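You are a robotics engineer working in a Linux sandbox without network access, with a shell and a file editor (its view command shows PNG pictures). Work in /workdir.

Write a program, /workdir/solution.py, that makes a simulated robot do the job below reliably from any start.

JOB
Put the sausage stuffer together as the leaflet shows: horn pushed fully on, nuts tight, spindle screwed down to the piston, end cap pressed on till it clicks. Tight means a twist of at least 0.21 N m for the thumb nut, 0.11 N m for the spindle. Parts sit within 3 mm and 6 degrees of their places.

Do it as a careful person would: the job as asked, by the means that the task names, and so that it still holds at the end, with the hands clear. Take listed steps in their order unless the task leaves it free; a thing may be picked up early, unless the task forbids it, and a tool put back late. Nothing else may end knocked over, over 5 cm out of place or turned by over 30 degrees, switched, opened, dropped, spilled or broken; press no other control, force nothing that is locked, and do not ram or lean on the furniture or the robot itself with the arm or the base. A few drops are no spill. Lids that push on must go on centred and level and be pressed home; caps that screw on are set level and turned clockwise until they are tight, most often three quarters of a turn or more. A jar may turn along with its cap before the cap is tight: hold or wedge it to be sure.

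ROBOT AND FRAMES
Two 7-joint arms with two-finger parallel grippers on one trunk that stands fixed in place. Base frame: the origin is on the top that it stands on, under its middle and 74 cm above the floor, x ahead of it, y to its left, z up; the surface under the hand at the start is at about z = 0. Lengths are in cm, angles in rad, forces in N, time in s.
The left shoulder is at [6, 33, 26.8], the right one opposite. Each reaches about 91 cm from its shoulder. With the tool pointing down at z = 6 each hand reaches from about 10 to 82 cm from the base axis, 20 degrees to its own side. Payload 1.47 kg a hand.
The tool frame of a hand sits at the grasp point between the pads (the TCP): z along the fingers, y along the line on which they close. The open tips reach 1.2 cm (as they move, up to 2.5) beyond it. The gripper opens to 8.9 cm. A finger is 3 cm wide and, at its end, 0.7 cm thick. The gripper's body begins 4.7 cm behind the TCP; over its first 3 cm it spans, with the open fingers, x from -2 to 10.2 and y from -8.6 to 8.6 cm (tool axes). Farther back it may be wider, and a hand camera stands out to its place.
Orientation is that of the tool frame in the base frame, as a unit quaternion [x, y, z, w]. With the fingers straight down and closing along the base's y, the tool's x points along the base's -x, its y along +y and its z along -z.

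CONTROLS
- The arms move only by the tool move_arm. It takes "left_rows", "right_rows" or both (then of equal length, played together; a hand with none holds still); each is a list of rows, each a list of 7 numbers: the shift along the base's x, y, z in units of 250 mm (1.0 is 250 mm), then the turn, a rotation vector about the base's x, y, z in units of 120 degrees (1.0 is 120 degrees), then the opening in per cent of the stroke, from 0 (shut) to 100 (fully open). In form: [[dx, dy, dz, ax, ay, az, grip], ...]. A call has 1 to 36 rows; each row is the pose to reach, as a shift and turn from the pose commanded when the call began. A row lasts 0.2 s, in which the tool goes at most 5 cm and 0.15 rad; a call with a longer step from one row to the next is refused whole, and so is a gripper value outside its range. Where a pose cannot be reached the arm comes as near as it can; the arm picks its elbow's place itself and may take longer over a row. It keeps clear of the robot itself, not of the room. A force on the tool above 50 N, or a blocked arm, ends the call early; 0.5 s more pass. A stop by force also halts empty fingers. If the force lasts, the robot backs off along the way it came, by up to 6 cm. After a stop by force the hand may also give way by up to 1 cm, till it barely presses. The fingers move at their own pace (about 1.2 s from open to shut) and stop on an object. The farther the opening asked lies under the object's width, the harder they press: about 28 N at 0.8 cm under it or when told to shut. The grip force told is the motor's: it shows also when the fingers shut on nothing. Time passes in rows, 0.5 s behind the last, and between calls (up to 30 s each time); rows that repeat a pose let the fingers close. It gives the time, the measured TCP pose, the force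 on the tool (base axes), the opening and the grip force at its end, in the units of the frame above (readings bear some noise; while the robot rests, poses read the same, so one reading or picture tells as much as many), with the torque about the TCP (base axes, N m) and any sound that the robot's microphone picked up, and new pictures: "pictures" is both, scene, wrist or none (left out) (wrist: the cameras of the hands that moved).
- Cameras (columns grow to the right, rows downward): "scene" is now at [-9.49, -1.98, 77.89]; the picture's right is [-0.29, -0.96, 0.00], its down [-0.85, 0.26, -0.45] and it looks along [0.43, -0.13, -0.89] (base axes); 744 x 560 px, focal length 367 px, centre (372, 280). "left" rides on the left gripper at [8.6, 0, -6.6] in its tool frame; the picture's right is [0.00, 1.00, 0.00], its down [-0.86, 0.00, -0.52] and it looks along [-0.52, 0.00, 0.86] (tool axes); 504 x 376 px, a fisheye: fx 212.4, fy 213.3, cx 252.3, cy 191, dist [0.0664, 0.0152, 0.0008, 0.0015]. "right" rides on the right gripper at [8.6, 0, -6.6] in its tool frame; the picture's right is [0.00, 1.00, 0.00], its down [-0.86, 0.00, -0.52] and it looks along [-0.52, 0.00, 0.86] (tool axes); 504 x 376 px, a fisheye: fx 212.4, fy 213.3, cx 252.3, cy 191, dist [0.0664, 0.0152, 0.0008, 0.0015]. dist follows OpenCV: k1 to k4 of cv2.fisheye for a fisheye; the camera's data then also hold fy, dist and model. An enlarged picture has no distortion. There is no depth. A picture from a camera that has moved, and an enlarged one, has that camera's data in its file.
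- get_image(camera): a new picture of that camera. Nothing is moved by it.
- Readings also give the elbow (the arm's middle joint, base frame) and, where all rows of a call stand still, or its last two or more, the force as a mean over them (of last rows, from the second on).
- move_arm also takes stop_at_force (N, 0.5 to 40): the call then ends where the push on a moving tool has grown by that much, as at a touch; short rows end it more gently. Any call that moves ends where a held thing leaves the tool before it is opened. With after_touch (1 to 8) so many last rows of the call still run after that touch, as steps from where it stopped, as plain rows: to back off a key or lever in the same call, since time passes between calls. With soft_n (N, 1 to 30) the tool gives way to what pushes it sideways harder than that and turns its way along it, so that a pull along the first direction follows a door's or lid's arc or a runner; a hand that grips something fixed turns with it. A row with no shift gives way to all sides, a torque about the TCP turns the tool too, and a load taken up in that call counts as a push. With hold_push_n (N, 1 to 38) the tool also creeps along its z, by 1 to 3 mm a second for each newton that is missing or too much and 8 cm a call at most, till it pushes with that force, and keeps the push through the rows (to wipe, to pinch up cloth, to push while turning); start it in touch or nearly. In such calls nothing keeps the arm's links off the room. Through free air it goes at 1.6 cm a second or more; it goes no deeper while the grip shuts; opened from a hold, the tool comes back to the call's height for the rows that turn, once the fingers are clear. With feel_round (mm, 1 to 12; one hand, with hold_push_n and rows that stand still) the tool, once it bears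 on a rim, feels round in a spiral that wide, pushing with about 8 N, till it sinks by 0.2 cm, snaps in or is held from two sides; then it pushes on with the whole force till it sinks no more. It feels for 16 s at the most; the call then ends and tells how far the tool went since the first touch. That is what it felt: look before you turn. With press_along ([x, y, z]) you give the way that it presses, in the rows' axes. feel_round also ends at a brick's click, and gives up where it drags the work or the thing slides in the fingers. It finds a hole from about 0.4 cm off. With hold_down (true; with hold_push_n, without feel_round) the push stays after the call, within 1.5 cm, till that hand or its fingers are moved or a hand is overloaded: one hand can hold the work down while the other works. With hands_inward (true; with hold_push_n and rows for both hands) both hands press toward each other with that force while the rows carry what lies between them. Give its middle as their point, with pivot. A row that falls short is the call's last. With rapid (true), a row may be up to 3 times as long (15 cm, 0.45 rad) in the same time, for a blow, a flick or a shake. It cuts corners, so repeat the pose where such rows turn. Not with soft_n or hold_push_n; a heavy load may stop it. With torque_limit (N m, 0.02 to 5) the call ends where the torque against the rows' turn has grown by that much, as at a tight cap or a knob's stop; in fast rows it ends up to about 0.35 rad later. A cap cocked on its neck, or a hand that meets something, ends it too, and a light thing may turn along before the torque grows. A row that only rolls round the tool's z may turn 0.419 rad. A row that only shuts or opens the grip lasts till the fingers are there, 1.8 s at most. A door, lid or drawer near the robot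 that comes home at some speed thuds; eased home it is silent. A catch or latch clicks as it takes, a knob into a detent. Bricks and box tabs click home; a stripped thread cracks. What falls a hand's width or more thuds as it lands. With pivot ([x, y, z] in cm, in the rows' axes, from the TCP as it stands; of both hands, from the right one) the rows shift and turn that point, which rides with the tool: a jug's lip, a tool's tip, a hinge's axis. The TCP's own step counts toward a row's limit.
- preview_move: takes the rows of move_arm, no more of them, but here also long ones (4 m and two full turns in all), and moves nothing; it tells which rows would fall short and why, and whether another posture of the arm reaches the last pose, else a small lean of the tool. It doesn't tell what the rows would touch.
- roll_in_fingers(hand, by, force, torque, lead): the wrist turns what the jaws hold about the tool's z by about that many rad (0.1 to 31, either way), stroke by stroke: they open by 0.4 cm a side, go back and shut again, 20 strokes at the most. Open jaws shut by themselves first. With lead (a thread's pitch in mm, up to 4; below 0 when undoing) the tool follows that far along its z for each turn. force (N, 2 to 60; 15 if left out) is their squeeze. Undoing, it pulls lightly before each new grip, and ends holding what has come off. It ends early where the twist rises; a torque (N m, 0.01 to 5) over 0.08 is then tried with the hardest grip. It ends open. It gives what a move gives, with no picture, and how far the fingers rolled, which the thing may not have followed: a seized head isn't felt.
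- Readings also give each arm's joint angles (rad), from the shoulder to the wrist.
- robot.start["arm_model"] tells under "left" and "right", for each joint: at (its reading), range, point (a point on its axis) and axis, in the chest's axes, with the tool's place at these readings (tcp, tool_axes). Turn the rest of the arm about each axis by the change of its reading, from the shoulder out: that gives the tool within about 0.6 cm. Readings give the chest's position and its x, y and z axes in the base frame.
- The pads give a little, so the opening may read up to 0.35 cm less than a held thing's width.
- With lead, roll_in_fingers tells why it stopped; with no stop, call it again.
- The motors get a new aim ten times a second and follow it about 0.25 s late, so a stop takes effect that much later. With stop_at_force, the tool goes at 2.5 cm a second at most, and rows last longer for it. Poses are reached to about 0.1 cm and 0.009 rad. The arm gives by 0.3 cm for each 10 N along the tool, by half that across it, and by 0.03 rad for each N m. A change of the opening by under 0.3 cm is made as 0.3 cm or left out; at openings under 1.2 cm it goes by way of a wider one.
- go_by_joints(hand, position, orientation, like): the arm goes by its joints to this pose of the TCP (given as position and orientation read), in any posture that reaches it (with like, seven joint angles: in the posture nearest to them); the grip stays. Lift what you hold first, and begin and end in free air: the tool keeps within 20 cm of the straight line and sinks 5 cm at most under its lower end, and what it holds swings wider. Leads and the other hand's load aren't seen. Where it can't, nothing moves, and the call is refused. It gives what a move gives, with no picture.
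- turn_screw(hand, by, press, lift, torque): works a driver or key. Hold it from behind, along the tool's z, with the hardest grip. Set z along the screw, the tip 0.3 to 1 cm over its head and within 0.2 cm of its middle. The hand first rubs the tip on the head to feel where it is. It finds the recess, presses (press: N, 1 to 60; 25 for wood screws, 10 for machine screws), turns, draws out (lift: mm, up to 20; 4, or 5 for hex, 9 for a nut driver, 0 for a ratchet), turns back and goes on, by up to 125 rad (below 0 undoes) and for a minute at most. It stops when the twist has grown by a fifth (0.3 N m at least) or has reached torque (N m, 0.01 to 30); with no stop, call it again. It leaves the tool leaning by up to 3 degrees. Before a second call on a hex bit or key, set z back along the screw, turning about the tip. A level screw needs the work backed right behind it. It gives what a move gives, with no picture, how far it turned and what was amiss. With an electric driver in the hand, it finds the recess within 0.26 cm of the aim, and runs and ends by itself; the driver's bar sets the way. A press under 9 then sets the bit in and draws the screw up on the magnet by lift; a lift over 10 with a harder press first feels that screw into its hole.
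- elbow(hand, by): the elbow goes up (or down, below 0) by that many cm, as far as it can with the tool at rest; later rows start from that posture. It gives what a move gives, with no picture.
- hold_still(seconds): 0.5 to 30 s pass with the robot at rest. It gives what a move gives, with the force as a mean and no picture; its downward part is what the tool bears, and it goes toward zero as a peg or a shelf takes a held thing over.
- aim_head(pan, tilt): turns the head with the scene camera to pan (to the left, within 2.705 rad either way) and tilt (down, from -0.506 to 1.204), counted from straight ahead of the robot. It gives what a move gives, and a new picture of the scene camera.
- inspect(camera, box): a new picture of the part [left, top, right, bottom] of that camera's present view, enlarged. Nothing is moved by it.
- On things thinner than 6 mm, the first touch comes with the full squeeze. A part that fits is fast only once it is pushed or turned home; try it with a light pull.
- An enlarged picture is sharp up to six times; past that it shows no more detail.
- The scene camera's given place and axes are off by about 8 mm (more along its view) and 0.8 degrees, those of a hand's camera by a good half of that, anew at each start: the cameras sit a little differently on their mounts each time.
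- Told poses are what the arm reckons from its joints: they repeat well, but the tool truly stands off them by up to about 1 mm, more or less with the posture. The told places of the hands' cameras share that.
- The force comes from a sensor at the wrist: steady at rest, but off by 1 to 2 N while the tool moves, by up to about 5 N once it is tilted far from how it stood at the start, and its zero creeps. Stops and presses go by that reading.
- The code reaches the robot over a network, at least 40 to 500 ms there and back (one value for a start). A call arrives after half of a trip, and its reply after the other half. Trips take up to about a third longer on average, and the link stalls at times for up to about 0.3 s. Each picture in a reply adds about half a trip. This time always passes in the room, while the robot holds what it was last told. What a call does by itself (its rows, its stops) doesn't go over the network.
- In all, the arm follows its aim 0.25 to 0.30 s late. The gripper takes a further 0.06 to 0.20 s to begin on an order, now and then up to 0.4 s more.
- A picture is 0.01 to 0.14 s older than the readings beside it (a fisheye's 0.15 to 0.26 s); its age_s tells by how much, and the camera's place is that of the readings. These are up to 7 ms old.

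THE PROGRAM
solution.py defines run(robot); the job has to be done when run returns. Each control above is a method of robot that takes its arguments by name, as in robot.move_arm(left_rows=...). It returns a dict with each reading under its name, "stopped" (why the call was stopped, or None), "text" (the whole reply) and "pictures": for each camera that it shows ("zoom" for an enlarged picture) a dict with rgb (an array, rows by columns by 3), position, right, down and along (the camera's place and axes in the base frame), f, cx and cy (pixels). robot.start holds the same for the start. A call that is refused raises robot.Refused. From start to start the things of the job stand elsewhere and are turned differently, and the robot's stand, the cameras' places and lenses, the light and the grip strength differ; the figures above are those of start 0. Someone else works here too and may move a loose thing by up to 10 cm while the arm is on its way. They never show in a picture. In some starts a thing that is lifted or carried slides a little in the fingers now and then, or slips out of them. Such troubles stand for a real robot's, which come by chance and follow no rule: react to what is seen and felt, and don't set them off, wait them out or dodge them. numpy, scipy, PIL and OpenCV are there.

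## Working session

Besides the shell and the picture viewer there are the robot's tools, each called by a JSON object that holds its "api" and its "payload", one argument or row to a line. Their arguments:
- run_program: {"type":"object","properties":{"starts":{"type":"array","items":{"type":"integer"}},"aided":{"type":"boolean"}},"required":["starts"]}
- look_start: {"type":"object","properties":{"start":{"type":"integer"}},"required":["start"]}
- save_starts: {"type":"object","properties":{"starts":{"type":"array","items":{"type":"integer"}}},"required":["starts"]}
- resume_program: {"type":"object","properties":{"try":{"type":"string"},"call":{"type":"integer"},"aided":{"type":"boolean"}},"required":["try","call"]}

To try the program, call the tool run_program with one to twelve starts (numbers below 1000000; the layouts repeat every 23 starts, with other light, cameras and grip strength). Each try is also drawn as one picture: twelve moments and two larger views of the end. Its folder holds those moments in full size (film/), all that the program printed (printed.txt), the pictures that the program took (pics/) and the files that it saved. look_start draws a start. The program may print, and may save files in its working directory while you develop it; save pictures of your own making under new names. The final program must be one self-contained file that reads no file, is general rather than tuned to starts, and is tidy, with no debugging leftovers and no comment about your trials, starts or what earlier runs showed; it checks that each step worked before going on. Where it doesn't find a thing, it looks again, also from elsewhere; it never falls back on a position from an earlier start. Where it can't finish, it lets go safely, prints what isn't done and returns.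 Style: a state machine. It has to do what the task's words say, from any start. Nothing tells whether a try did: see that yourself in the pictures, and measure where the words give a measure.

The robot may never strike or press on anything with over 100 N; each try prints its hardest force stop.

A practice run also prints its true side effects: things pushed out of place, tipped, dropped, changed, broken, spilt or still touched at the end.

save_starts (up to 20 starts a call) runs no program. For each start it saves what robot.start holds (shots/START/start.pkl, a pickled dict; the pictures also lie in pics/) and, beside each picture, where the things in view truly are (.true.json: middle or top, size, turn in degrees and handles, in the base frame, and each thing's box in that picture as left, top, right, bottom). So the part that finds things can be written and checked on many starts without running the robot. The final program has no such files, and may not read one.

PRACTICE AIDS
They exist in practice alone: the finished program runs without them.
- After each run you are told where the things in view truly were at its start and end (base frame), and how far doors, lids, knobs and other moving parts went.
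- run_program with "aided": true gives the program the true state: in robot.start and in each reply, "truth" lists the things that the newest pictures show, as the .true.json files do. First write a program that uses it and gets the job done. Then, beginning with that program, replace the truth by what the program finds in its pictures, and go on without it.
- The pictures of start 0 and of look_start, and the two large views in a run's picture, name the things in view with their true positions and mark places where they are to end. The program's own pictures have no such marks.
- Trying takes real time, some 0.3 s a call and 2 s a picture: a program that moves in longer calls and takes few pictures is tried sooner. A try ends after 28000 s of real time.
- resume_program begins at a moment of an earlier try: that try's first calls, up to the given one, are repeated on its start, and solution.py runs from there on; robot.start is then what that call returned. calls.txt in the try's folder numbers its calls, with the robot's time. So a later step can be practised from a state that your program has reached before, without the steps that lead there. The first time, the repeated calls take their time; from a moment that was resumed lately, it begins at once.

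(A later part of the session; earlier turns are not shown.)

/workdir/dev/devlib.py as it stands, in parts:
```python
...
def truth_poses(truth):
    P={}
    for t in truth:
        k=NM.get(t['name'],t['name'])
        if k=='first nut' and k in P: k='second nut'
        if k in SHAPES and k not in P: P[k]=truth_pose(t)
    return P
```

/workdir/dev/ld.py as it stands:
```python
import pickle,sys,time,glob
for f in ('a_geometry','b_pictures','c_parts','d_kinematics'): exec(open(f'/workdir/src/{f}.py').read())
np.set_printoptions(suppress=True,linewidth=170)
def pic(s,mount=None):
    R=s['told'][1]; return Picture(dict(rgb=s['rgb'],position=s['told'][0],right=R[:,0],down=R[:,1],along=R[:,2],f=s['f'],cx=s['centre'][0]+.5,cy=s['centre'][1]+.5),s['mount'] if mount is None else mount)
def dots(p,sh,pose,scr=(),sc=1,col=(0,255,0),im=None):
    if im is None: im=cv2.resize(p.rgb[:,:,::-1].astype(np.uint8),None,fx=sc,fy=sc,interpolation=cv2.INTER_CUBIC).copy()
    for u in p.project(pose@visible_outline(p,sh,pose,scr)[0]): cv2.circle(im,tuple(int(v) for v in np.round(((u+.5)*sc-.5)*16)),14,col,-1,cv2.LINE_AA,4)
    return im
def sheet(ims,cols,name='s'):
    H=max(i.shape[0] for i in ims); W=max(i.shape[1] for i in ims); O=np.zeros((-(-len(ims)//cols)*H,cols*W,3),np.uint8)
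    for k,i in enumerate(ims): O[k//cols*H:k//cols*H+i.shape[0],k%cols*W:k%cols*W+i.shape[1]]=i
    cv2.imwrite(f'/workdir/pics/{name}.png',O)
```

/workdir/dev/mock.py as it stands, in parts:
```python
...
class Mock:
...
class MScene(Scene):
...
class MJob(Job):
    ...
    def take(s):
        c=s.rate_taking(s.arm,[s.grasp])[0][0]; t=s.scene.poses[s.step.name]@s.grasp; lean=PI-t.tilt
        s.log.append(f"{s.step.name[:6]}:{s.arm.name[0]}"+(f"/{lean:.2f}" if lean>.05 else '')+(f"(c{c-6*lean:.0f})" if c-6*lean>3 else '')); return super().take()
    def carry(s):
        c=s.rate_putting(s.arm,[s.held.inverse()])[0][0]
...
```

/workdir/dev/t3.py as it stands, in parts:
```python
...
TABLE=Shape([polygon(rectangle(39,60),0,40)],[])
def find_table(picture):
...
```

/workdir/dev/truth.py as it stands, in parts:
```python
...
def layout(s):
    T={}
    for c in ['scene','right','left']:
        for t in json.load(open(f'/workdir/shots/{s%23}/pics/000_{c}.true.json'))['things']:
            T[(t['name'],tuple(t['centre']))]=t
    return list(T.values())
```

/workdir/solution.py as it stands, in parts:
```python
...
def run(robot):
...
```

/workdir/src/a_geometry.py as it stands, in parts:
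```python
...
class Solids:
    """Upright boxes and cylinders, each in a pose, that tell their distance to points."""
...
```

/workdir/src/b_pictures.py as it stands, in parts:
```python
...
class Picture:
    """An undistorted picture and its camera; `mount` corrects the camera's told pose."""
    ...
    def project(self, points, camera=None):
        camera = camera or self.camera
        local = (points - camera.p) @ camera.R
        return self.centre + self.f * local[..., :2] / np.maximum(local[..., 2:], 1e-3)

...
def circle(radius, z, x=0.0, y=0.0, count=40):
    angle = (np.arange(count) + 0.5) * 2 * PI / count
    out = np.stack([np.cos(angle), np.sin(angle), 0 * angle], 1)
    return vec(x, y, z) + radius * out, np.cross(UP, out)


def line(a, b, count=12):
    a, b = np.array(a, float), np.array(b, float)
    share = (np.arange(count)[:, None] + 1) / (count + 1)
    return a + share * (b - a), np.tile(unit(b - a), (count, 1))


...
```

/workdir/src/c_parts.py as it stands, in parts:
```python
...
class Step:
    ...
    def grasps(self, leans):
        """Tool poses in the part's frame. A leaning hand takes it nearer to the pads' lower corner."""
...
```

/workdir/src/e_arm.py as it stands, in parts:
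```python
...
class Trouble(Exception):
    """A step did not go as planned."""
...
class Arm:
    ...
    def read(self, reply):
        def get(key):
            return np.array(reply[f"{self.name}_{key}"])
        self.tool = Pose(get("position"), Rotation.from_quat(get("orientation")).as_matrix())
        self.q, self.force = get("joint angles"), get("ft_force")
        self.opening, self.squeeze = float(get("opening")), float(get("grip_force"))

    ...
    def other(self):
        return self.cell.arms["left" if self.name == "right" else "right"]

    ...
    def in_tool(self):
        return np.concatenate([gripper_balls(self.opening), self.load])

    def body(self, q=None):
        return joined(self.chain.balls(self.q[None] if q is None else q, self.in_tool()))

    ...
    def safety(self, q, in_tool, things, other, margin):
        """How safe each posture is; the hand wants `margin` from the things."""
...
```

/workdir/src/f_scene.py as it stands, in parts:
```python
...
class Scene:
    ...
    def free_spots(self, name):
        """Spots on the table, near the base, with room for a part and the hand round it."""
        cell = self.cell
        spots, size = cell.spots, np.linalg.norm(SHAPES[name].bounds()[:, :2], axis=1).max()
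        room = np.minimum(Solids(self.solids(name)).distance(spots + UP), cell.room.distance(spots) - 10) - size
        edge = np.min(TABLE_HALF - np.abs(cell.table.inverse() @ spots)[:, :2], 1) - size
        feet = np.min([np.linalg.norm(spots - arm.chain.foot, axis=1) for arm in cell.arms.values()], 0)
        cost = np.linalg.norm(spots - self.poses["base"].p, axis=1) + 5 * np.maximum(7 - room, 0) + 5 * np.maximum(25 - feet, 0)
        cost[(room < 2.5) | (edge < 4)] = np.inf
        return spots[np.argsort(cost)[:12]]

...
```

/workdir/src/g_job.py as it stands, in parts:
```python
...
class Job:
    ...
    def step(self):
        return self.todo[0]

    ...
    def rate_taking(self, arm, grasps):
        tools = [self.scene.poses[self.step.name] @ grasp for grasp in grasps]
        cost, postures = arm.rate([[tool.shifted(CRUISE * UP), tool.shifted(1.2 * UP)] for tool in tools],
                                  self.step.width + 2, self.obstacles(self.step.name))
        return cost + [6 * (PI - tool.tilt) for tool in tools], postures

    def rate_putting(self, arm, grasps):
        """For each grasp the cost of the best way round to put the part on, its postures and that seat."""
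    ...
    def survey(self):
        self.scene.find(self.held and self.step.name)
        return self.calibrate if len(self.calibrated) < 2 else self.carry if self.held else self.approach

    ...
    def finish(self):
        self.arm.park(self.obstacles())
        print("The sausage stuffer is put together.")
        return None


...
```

```bash
cd /workdir; export OMP_NUM_THREADS=1 OPENBLAS_NUM_THREADS=1; (timeout 550 python dev/mock.py $(seq 2 22) > /tmp/m1.txt 2>&1 &) ; timeout 550 python dev/mock.py $(seq 46 68) > /tmp/m2.txt 2>&1; sleep 5; cat /tmp/m1.txt /tmp/m2.txt | sed 's/The sausage stuffer is put together./ok/' | cut -c1-260
```

```text
== 2 ok
   dish:r barrel:r horn:l/0.40(c4) piston:l/0.35 piston:l crossb:l first :l second:r spindl:r ring:l crank:l/0.35 crank:l cap:r/0.50(c8) cap:r legs 111 cpu 32
== 46 ok
   dish:l barrel:l horn:r/0.60 [put c4] piston:r(c7) crossb:r first :l second:l(c5) spindl:l ring:l crank:r cap:r legs 68 cpu 9
== 47 ok
   dish:r barrel:r horn:l/0.60 [put c4] piston:l/0.35 piston:r crossb:r first :l/0.35 first :r second:r spindl:r ring:r/0.50(c8) ring:l crank:r cap:r legs 94 cpu 9
== 48 ok
   dish:r barrel:r horn:l/0.40(c4) piston:l crossb:l first :l second:r(c8) spindl:r ring:l crank:l/0.35 crank:l cap:r/0.50(c8) cap:r legs 92 cpu 23
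```

```bash
cd /workdir; pkill -f mock.py; export OMP_NUM_THREADS=1 OPENBLAS_NUM_THREADS=1; python - <<'E'
s=open('dev/mock.py').read()
s=s.replace("return super().take()","\n        if len(s.log)>24: print('LOOP',' '.join(s.log)); return None\n        return super().take()").replace("else '')); \n","else ''))\n")
open('dev/mock.py','w').write(s)
E
timeout 100 python dev/mock.py 3 | cut -c1-400
```

```text
== 3 LOOP dish:r/0.20 dish:r/0.20 dish:r/0.20 dish:r/0.20 dish:r/0.20 dish:r/0.20 dish:r/0.20 dish:r/0.20 dish:r/0.20 dish:r/0.20 dish:r/0.20 dish:r/0.20 dish:r/0.20 dish:r/0.20 dish:r/0.20 dish:r/0.20 dish:r/0.20 dish:r/0.20 dish:r/0.20 dish:r/0.20 dish:r/0.20 dish:r/0.20 dish:r/0.20 dish:r/0.20 dish:r/0.20
   dish:r/0.20 dish:r/0.20 dish:r/0.20 dish:r/0.20 dish:r/0.20 dish:r/0.20 dish:r/0.20 dish:r/0.20 dish:r/0.20 dish:r/0.20 dish:r/0.20 dish:r/0.20 dish:r/0.20 dish:r/0.20 dish:r/0.20 dish:r/0.20 dish:r/0.20 dish:r/0.20 dish:r/0.20 dish:r/0.20 dish:r/0.20 dish:r/0.20 dish:r/0.20 dish:r/0.20 dish:r/0.20 legs 65 cpu 12
```

```bash
cd /workdir; export OMP_NUM_THREADS=1 OPENBLAS_NUM_THREADS=1; cat > dev/t5.py <<'E'
__name__='x'
exec(open('/workdir/dev/mock.py').read())
n=3; r=Mock(n); j=MJob(r); j.scene=MScene(j.cell); j.log=[]; r.width=lambda:j.step.width; j.scene.truth=truth_poses(layout(n)); j.survey()
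print(j.cell.table.p,j.scene.free_spots('dish')[:4])
G=j.step.grasps([0])
for a in j.cell.arms.values(): print(a.name,j.rate_taking(a,G)[0],j.rate_putting(a,G)[0])
E
python dev/t5.py
```

```text
[ 32.327 -18.439   0.   ] [[ 26.851 -48.539   0.   ]
 [ 29.851 -48.486   0.   ]
 [ 38.431 -24.333   0.   ]
 [ 41.378 -21.281   0.   ]]
left [inf inf inf inf inf inf inf inf inf inf inf inf] [0.615 0.615 0.615 0.615 0.615 0.615 0.615 0.615 0.615 0.615 0.615 0.615]
right [0.9   1.005 1.11  1.215 1.319 1.424 1.529 2.119 0.52  0.586 0.691 0.796] [inf inf inf inf inf inf inf inf inf inf inf inf]
```

```bash
cd /workdir; export OMP_NUM_THREADS=1 OPENBLAS_NUM_THREADS=1; python - <<'E'
s=open('src/f_scene.py').read()
s=s.replace('''        feet = np.min([np.linalg.norm(spots - arm.chain.foot, axis=1) for arm in cell.arms.values()], 0)
        cost = np.linalg.norm(spots - self.poses["base"].p, axis=1) + 5 * np.maximum(7 - room, 0) + 5 * np.maximum(25 - feet, 0)
''','''        reach = np.array([np.linalg.norm(spots - arm.chain.foot, axis=1) for arm in cell.arms.values()])
        awkward = np.maximum(7 - room, 0) + np.maximum(np.abs(reach - 44) - 19, 0).sum(0)
        cost = np.linalg.norm(spots - self.poses["base"].p, axis=1) + 5 * awkward
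''')
open('src/f_scene.py','w').write(s)
E
(timeout 280 python dev/mock.py $(seq 2 22) > /tmp/m1.txt 2>&1 &) ; timeout 280 python dev/mock.py $(seq 49 68) > /tmp/m2.txt 2>&1; sleep 15; cat /tmp/m1.txt /tmp/m2.txt | sed 's/The sausage stuffer is put together./ok/' | cut -c1-260
```

```text
== 2 ok
   dish:r barrel:r horn:l/0.40(c4) piston:l/0.35 piston:l crossb:l first :l second:r spindl:r ring:l crank:l/0.35 crank:l cap:r/0.50(c8) cap:r legs 111 cpu 35
== 3 crossbar: neither hand can take it
crossbar: neither hand can take it
crossbar: neither hand can take it
crossbar: neither hand can take it
crossbar: neither hand can take it
Not done: crossbar, first nut, second nut, spindle, ring, crank, cap
   dish:r/0.20 dish:l barrel:r horn:l/0.49(c4) [put c5] piston:r/0.35 piston:r legs 54 cpu 5
== 4 ok
   dish:r barrel:r horn:l/0.40(c4) piston:l crossb:r first :l second:l spindl:l ring:l crank:l cap:r/0.50 cap:r legs 69 cpu 10
== 5 dish: the right arm finds no clear route
dish: the right arm finds no clear route
dish: the right arm finds no clear route
dish: the right arm finds no clear route
dish: the right arm finds no clear route
Not done: dish, barrel, horn, piston, crossbar, first nut, second nut, spindle, ring, crank, cap
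    legs 18 cpu 20
== 6 ok
   dish:r barrel:r horn:r/0.60 piston:r crossb:l first :r second:r spindl:r ring:l(c3) crank:r cap:l legs 75 cpu 8
== 7 ok
   dish:r/0.20 dish:r barrel:l horn:l/0.40(c3) piston:l crossb:l first :l second:l spindl:l ring:l crank:l cap:r legs 83 cpu 24
== 8 ok
   dish:l [put c8] barrel:l horn:l/0.49(c4) piston:l crossb:l first :l second:l spindl:r ring:l crank:l cap:l legs 90 cpu 9
== 9 ok
   dish:r barrel:r horn:r/0.60 piston:r crossb:l first :l(c7) second:r spindl:r ring:r crank:r cap:r legs 61 cpu 7
== 10 ok
   dish:l barrel:l horn:l/0.49(c4) piston:l crossb:l first :l second:r spindl:r ring:l crank:l cap:l legs 80 cpu 7
== 11 ok
   dish:r barrel:l horn:r/0.60 [put c4] piston:r crossb:r first :r(c8) second:r spindl:r ring:r crank:r cap:r legs 66 cpu 7
== 12 ok
   dish:r/0.35 dish:r barrel:r horn:l/0.40(c4) piston:l/0.20 piston:l crossb:r first :r second:r spindl:r ring:r crank:r cap:r legs 73 cpu 8
== 13 ok
   dish:r/0.20 dish:r barrel:r/0.50 barrel:r horn:r/0.60 piston:r crossb:l first :r(c5) second:r spindl:r ring:r crank:r cap:r legs 82 cpu 12
== 14 ok
   dish:r barrel:l(c7) horn:r/0.60 piston:r crossb:l first :r second:r(c4) spindl:r ring:r crank:l cap:l legs 78 cpu 13
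== 15 ok
   dish:l/0.35(c11) dish:l barrel:r horn:r/0.40 piston:l crossb:r first :l second:r spindl:r ring:r crank:r cap:r legs 85 cpu 9
== 16 ok
   dish:l barrel:l horn:l/0.60(c4) [put c6] piston:r(c9) crossb:r first :r second:l spindl:l ring:l crank:l cap:r legs 70 cpu 9
== 17 ok
   dish:r barrel:l(c6) horn:r/0.60 [put c5] piston:r/0.50 piston:l crossb:l first :l second:l spindl:l ring:l crank:l/0.50(c10) crank:l cap:r legs 75 cpu 8
== 18 ok
   dish:r barrel:r horn:l/0.50(c5) [put c5] piston:l crossb:r first :r second:r spindl:r ring:r crank:r cap:r/0.50(c7) cap:r legs 76 cpu 9
== 19 dish: the right arm finds no clear route
dish: the right arm finds no clear route
dish: the right arm finds no clear route
dish: the right arm finds no clear route
dish: the right arm finds no clear route
Not done: dish, barrel, horn, piston, crossbar, first nut, second nut, spindle, ring, crank, cap
    legs 15 cpu 16
== 49 crossbar: neither hand can take it
crossbar: neither hand can take it
crossbar: neither hand can take it
crossbar: neither hand can take it
crossbar: neither hand can take it
Not done: crossbar, first nut, second nut, spindle, ring, crank, cap
   dish:r/0.20 dish:l barrel:r horn:l/0.49(c4) [put c5] piston:r/0.35 piston:r legs 52 cpu 6
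== 50 ok
   dish:r barrel:r horn:l/0.40(c3) piston:l crossb:r first :l(c7) second:l spindl:l ring:l crank:l cap:r/0.50 cap:r legs 72 cpu 18
== 51 dish: the right arm finds no clear route
dish: the right arm finds no clear route
dish: the right arm finds no clear route
dish: the right arm finds no clear route
dish: the right arm finds no clear route
Not done: dish, barrel, horn, piston, crossbar, first nut, second nut, spindle, ring, crank, cap
    legs 18 cpu 20
== 52 ok
   dish:r barrel:r horn:r/0.60 piston:r crossb:l first :r second:r spindl:r ring:l crank:r cap:l legs 75 cpu 9
== 53 ok
   dish:r/0.20 dish:r barrel:l horn:l/0.40(c3) piston:l crossb:l first :l second:l spindl:r ring:r crank:l cap:r legs 86 cpu 25
== 54 ok
   dish:l [put c8] barrel:l horn:l/0.49(c4) piston:l crossb:l first :l second:l spindl:r ring:l(c10) crank:l cap:l legs 90 cpu 9
== 55 ok
   dish:r barrel:r horn:r/0.60 piston:r crossb:l first :r/0.35 first :r second:r spindl:r ring:r crank:r cap:r legs 63 cpu 9
== 56 ok
   dish:l barrel:l horn:l/0.40(c4) piston:l crossb:l first :l second:r spindl:l ring:l crank:l cap:l legs 76 cpu 7
== 57 ok
   dish:r barrel:l horn:r/0.60 [put c4] piston:r crossb:r first :r(c8) second:r spindl:r ring:r crank:r cap:r legs 66 cpu 8
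== 58 ok
   dish:r barrel:r horn:l/0.40(c4) piston:l/0.20 piston:l crossb:r first :r second:r spindl:r ring:r crank:r cap:l legs 74 cpu 8
== 59 ok
   dish:r/0.20 dish:r barrel:r/0.50 barrel:r horn:r/0.60 piston:r crossb:l first :r/0.35 first :l second:l spindl:l ring:l crank:r cap:r legs 95 cpu 11
== 60 ok
   dish:r barrel:l(c7) horn:r/0.60 piston:r crossb:l first :r second:r spindl:r ring:r crank:r/0.50(c4) crank:r cap:r legs 81 cpu 15
== 61 ok
   dish:l/0.35(c11) dish:l barrel:r horn:r/0.40 piston:l crossb:r first :l/0.50 first :l second:r spindl:r ring:r crank:r cap:r legs 92 cpu 10
== 62 ok
   dish:l barrel:l horn:l/0.60(c4) [put c6] piston:r/0.35 piston:r crossb:r first :r second:l spindl:r ring:l crank:l cap:l/0.50(c10) cap:l legs 83 cpu 10
== 63 ok
   dish:r barrel:r horn:r/0.60 [put c5] piston:r/0.35 piston:l crossb:l first :l second:l spindl:l ring:l crank:l/0.50(c10) crank:l cap:r legs 71 cpu 9
== 64 ok
   dish:r barrel:r horn:l/0.50(c5) [put c5] piston:l/0.20 piston:l crossb:r first :r second:r spindl:r ring:r crank:r cap:r/0.50(c7) cap:r legs 80 cpu 11
== 65 dish: the right arm finds no clear route
dish: the right arm finds no clear route
dish: the right arm finds no clear route
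dish: the right arm finds no clear route
dish: the right arm finds no clear route
Not done: dish, barrel, horn, piston, crossbar, first nut, second nut, spindle, ring, crank, cap
    legs 15 cpu 17
== 66 second nut: the right arm cannot get out of the way
second nut: the right arm cannot get out of the way
second nut: the right arm cannot get out of the way
second nut: the right arm cannot get out of the way
second nut: the right arm cannot get out of the way
Not done: second nut, spindle, ring, crank, cap
   dish:r/0.50 dish:l barrel:r horn:r/0.40(c5) piston:r crossb:r first :r(c4) legs 47 cpu 64
== 67 ok
   dish:r barrel:r horn:r/0.40(c5) piston:r crossb:r(c7) first :r second:l spindl:l ring:l crank:l cap:l legs 63 cpu 8
```

```bash
cd /workdir; export OMP_NUM_THREADS=1 OPENBLAS_NUM_THREADS=1; cat > dev/t5.py <<'E'
__name__='x'
exec(open('/workdir/dev/mock.py').read())
old=Arm.route
def route(s,goal,solids):
    t=time.time(); sur=s.in_tool(), Solids(solids + [UNDER_CRUISE]), s.other.body(), 2.5
    try: r=old(s,goal,solids); ok=len(r)
    except Trouble: r=None; ok='FAIL'
    if time.time()-t>1 or not N[0]>3: print(s.name,s.q.round(2),'->',goal.round(2),s.safety(np.array([s.q,goal]),*sur),ok,round(time.time()-t,1))
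    N[0]+=1
    if r is None: raise Trouble('x')
    return r
Arm.route=route; TRIES=1
for n in (5,19,2,7):
    N=[0]
    r=Mock(n); j=MJob(r); j.scene=MScene(j.cell); j.log=[]; r.width=lambda:j.step.width; j.scene.truth=truth_poses(layout(n)); j.run(); print(n,j.cell.table.p)
E
timeout 300 python dev/t5.py
```

```text
left [-0.82 -0.74  0.35  2.25  0.23  1.6   2.59] -> [-0.35 -0.9   0.    2.    0.    2.    2.59] [2.613 5.704] 2 0.0
right [ 0.75  0.09  0.12  1.79 -0.01  1.27 -2.27] -> [-0.35 -0.9   0.    2.    0.    2.   -2.27] [1.154 0.89 ] FAIL 1.5
right [ 0.75  0.09  0.12  1.79 -0.01  1.27 -2.27] -> [ 0.   -0.4   0.    1.    0.    2.   -2.27] [1.154 0.145] 3 0.3
right [ 0.   -0.4   0.    1.    0.    2.   -2.27] -> [-0.35 -0.9   0.    2.    0.    2.   -2.27] [0.145 0.89 ] 2 0.0
right [-0.35 -0.9   0.    2.    0.    2.   -2.27] -> [ 1.18  0.13  0.    1.91  0.    1.1  -2.3 ] [0.89  2.028] FAIL 3.1
dish: x
Not done: dish, barrel, horn, piston, crossbar, first nut, second nut, spindle, ring, crank, cap
5 [24. 14.  0.]
left [-0.78 -0.36  0.22  2.02  0.08  1.47  2.56] -> [-0.35 -0.9   0.    2.    0.    2.    2.56] [4.138 6.092] 2 0.0
right [ 0.56  0.19  0.16  1.72 -0.03  1.24 -2.41] -> [-0.35 -0.9   0.    2.    0.    2.   -2.41] [0.345 1.394] 2 0.0
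right [-0.35 -0.9   0.    2.    0.    2.   -2.41] -> [-0.35 -0.9   0.    2.    0.    2.   -2.41] [1.394 1.394] 2 0.0
left [-0.35 -0.9   0.    2.    0.    2.    2.56] -> [ 0.59 -0.42  0.    2.47  0.    1.09  2.3 ] [6.092 3.052] 2 0.0
right [-0.35 -0.9   0.    2.    0.    2.   -2.41] -> [ 1.02  0.26  0.    1.73  0.    1.15 -2.3 ] [1.394 2.014] FAIL 3.1
dish: x
Not done: dish, barrel, horn, piston, crossbar, first nut, second nut, spindle, ring, crank, cap
19 [33. 13.  0.]
left [-0.72 -0.35  0.31  2.05  0.1   1.43  2.7 ] -> [-0.35 -0.9   0.    2.    0.    2.    2.7 ] [3.571 4.279] 2 0.0
right [ 0.66 -0.12  0.07  1.95  0.01  1.31 -2.42] -> [-0.35 -0.9   0.    2.    0.    2.   -2.42] [2.15 1.99] 3 0.1
right [-0.35 -0.9   0.    2.    0.    2.   -2.42] -> [-0.35 -0.9   0.    2.    0.    2.   -2.42] [1.99 1.99] 2 0.0
left [-0.35 -0.9   0.    2.    0.    2.    2.7 ] -> [ 0.49 -0.16  0.    2.24 -0.    1.06  2.3 ] [4.279 2.824] 2 0.0
right [ 0.   -0.4   0.    1.    0.    2.    2.41] -> [ 2.45 -0.4   0.    1.    0.    2.    2.41] [1.086 0.247] FAIL 3.8
right [ 0.   -0.4   0.    1.    0.    2.    2.41] -> [ 2.8  -0.4   0.    1.    0.    2.    2.41] [1.086 0.152] FAIL 4.3
right [-2.8  -0.4   0.    1.    0.    2.    2.41] -> [ 2.45 -0.4   0.    1.    0.    2.    2.41] [-0.581  0.116] FAIL 7.7
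right [-2.8  -0.4   0.    1.    0.    2.    2.41] -> [ 0.   -0.4   0.    1.    0.    2.    2.41] [ 0.887 -0.889] FAIL 6.3
The sausage stuffer is put together.
2 [32.205 11.44   0.   ]
left [-1.21 -0.34  0.79  2.17  0.25  1.23  2.6 ] -> [-0.35 -0.9   0.    2.    0.    2.    2.6 ] [0.531 5.542] 2 0.0
right [ 0.52  0.17  0.19  1.73 -0.04  1.24 -2.42] -> [ 0.   -0.4   0.    1.    0.    2.   -2.42] [0.45 2.16] 2 0.0
right [ 0.   -0.4   0.    1.    0.    2.   -2.42] -> [ 0.   -0.4   0.    1.    0.    2.   -2.42] [2.16 2.16] 2 0.0
left [-0.35 -0.9   0.    2.    0.    2.    2.6 ] -> [ 0.63 -0.42  0.    2.47  0.    1.09  2.3 ] [5.542 3.157] 2 0.0
right [ 1.21  0.14  0.    2.1  -0.    0.89  2.82] -> [ 2.45 -0.4   0.    1.    0.    2.    2.8 ] [1.   1.19] FAIL 3.4
right [ 1.21  0.14  0.    2.1  -0.    0.89  2.82] -> [ 2.8 -0.4  0.   1.   0.   2.   2.8] [1.    1.034] FAIL 3.5
right [-2.8 -0.9  0.   2.   0.   2.   2.8] -> [ 0.  -0.9  0.   2.   0.   2.   2.8] [1.735 2.274] FAIL 4.5
right [-2.8 -0.9  0.   2.   0.   2.   2.8] -> [-0.35 -0.9   0.    2.    0.    2.    2.8 ] [1.735 1.473] FAIL 4.3
The sausage stuffer is put together.
7 [33.82  10.592  0.   ]
```

```bash
cd /workdir; cat > dev/t6.py <<'E'
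__name__='x'
exec(open('/workdir/dev/t3.py').read())
ims=[]
for s in (25,28,23):
    d=pickle.load(open(f'runs/021_start{s}/head.pkl','rb')); p=Picture(d['pans'][2]); (c,T),w=find_table(p); T,_=fit(TABLE,T,[p],(2,2,0,0,0,.03),reaches=(10,7,5,3)); p=Picture(d['pans'][3])
    im=cv2.resize(p.rgb[:,:,::-1].astype(np.uint8),None,fx=2,fy=2)
    for dy,col in ((0,(0,255,0)),(5,(0,0,255)),(10,(255,0,0))):
        for u in p.project(T@np.r_[line((-100,-60-dy,-74),(-20,-60-dy,-74),30)[0],line((39+dy*0,-60-dy,0),(39+dy*0,-60-dy,40),20)[0]]): cv2.circle(im,tuple(int(v*2) for v in u),2,col,-1)
    ims.append(im[:,400:1000] if 0 else im[:,300:1400][::2,::2] if 0 else cv2.resize(im[:,300:1400],None,fx=.6,fy=.6,interpolation=cv2.INTER_AREA))
sheet(ims,3)
E
python dev/t6.py
```

```text
(no output)
```

View /workdir/pics/s.png

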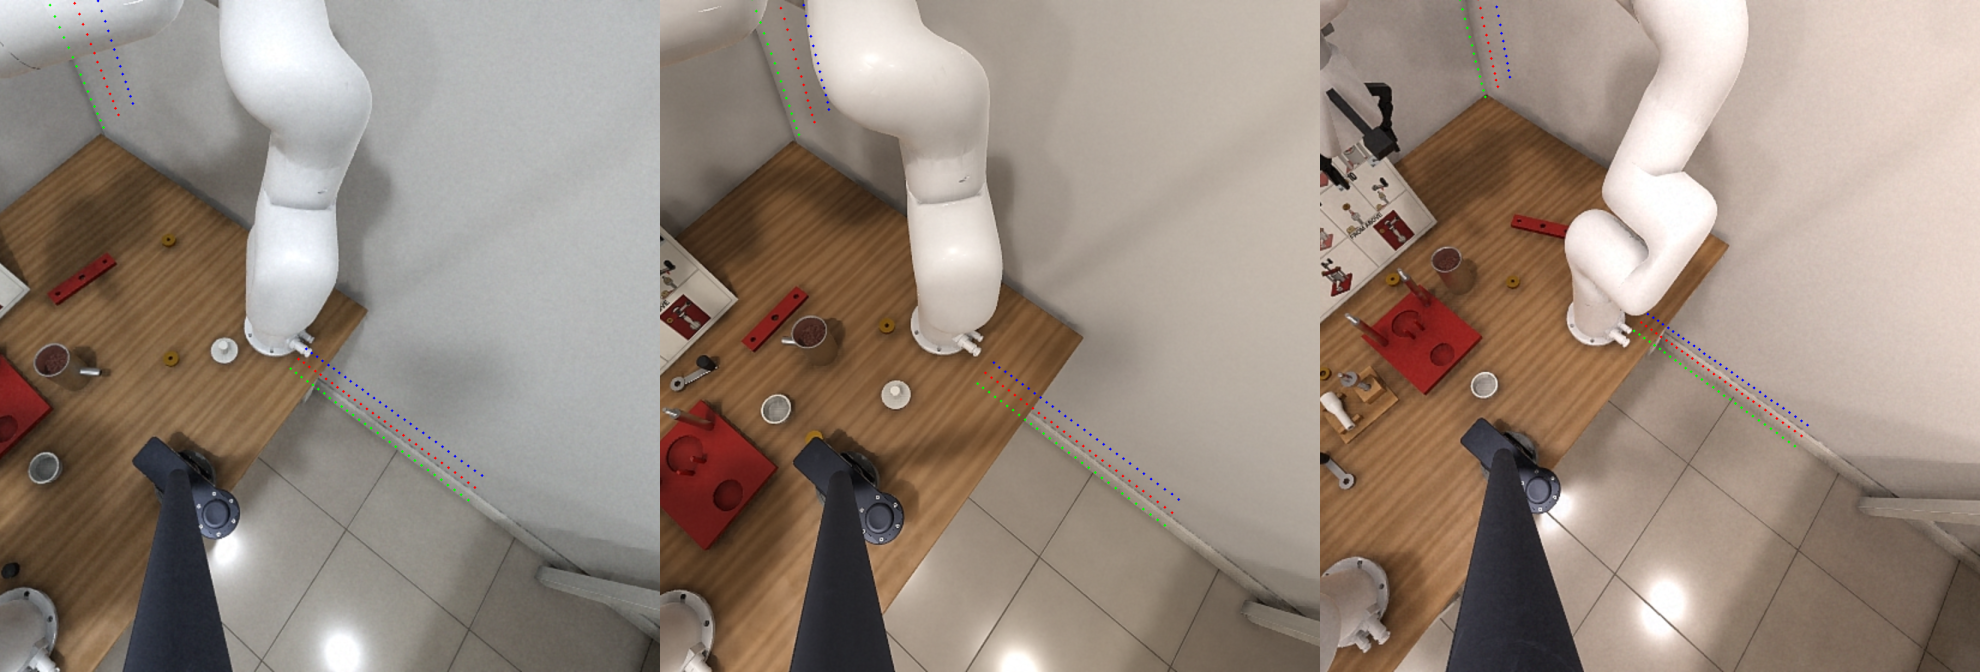

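```bash
cd /workdir; ls; wc -l src/*.py dev/*.py
```

```text
dev
old
pics
runs
shots
solution.py
src
start0
tab.py
tab.txt
   120 src/a_geometry.py
   243 src/b_pictures.py
   142 src/c_parts.py
   131 src/d_kinematics.py
   246 src/e_arm.py
   109 src/f_scene.py
   394 src/g_job.py
    33 dev/aid.py
    16 dev/devlib.py
    22 dev/e1.py
    13 dev/e10.py
    17 dev/e11.py
    12 dev/e12.py
    16 dev/e13.py
    10 dev/e14.py
    21 dev/e15.py
    16 dev/e16.py
    30 dev/e2.py
    19 dev/e3.py
    39 dev/e4.py
    19 dev/e5.py
    20 dev/e6.py
    14 dev/e7.py
    16 dev/e8.py
    17 dev/e9.py
   114 dev/h.py
    25 dev/kin_test.py
    13 dev/ld.py
     3 dev/m0.py
    18 dev/m1.py
    15 dev/m2.py
    33 dev/m3.py
     9 dev/m4.py
    54 dev/measure.py
    64 dev/mock.py
    13 dev/pk.py
    12 dev/sheet.py
    18 dev/show_axes.py
    14 dev/show_balls.py
    12 dev/t1.py
    14 dev/t2.py
    25 dev/t3.py
    10 dev/t4.py
    15 dev/t5.py
    10 dev/t6.py
     7 dev/truth.py
   100 dev/xlib.py
  2333 total
```

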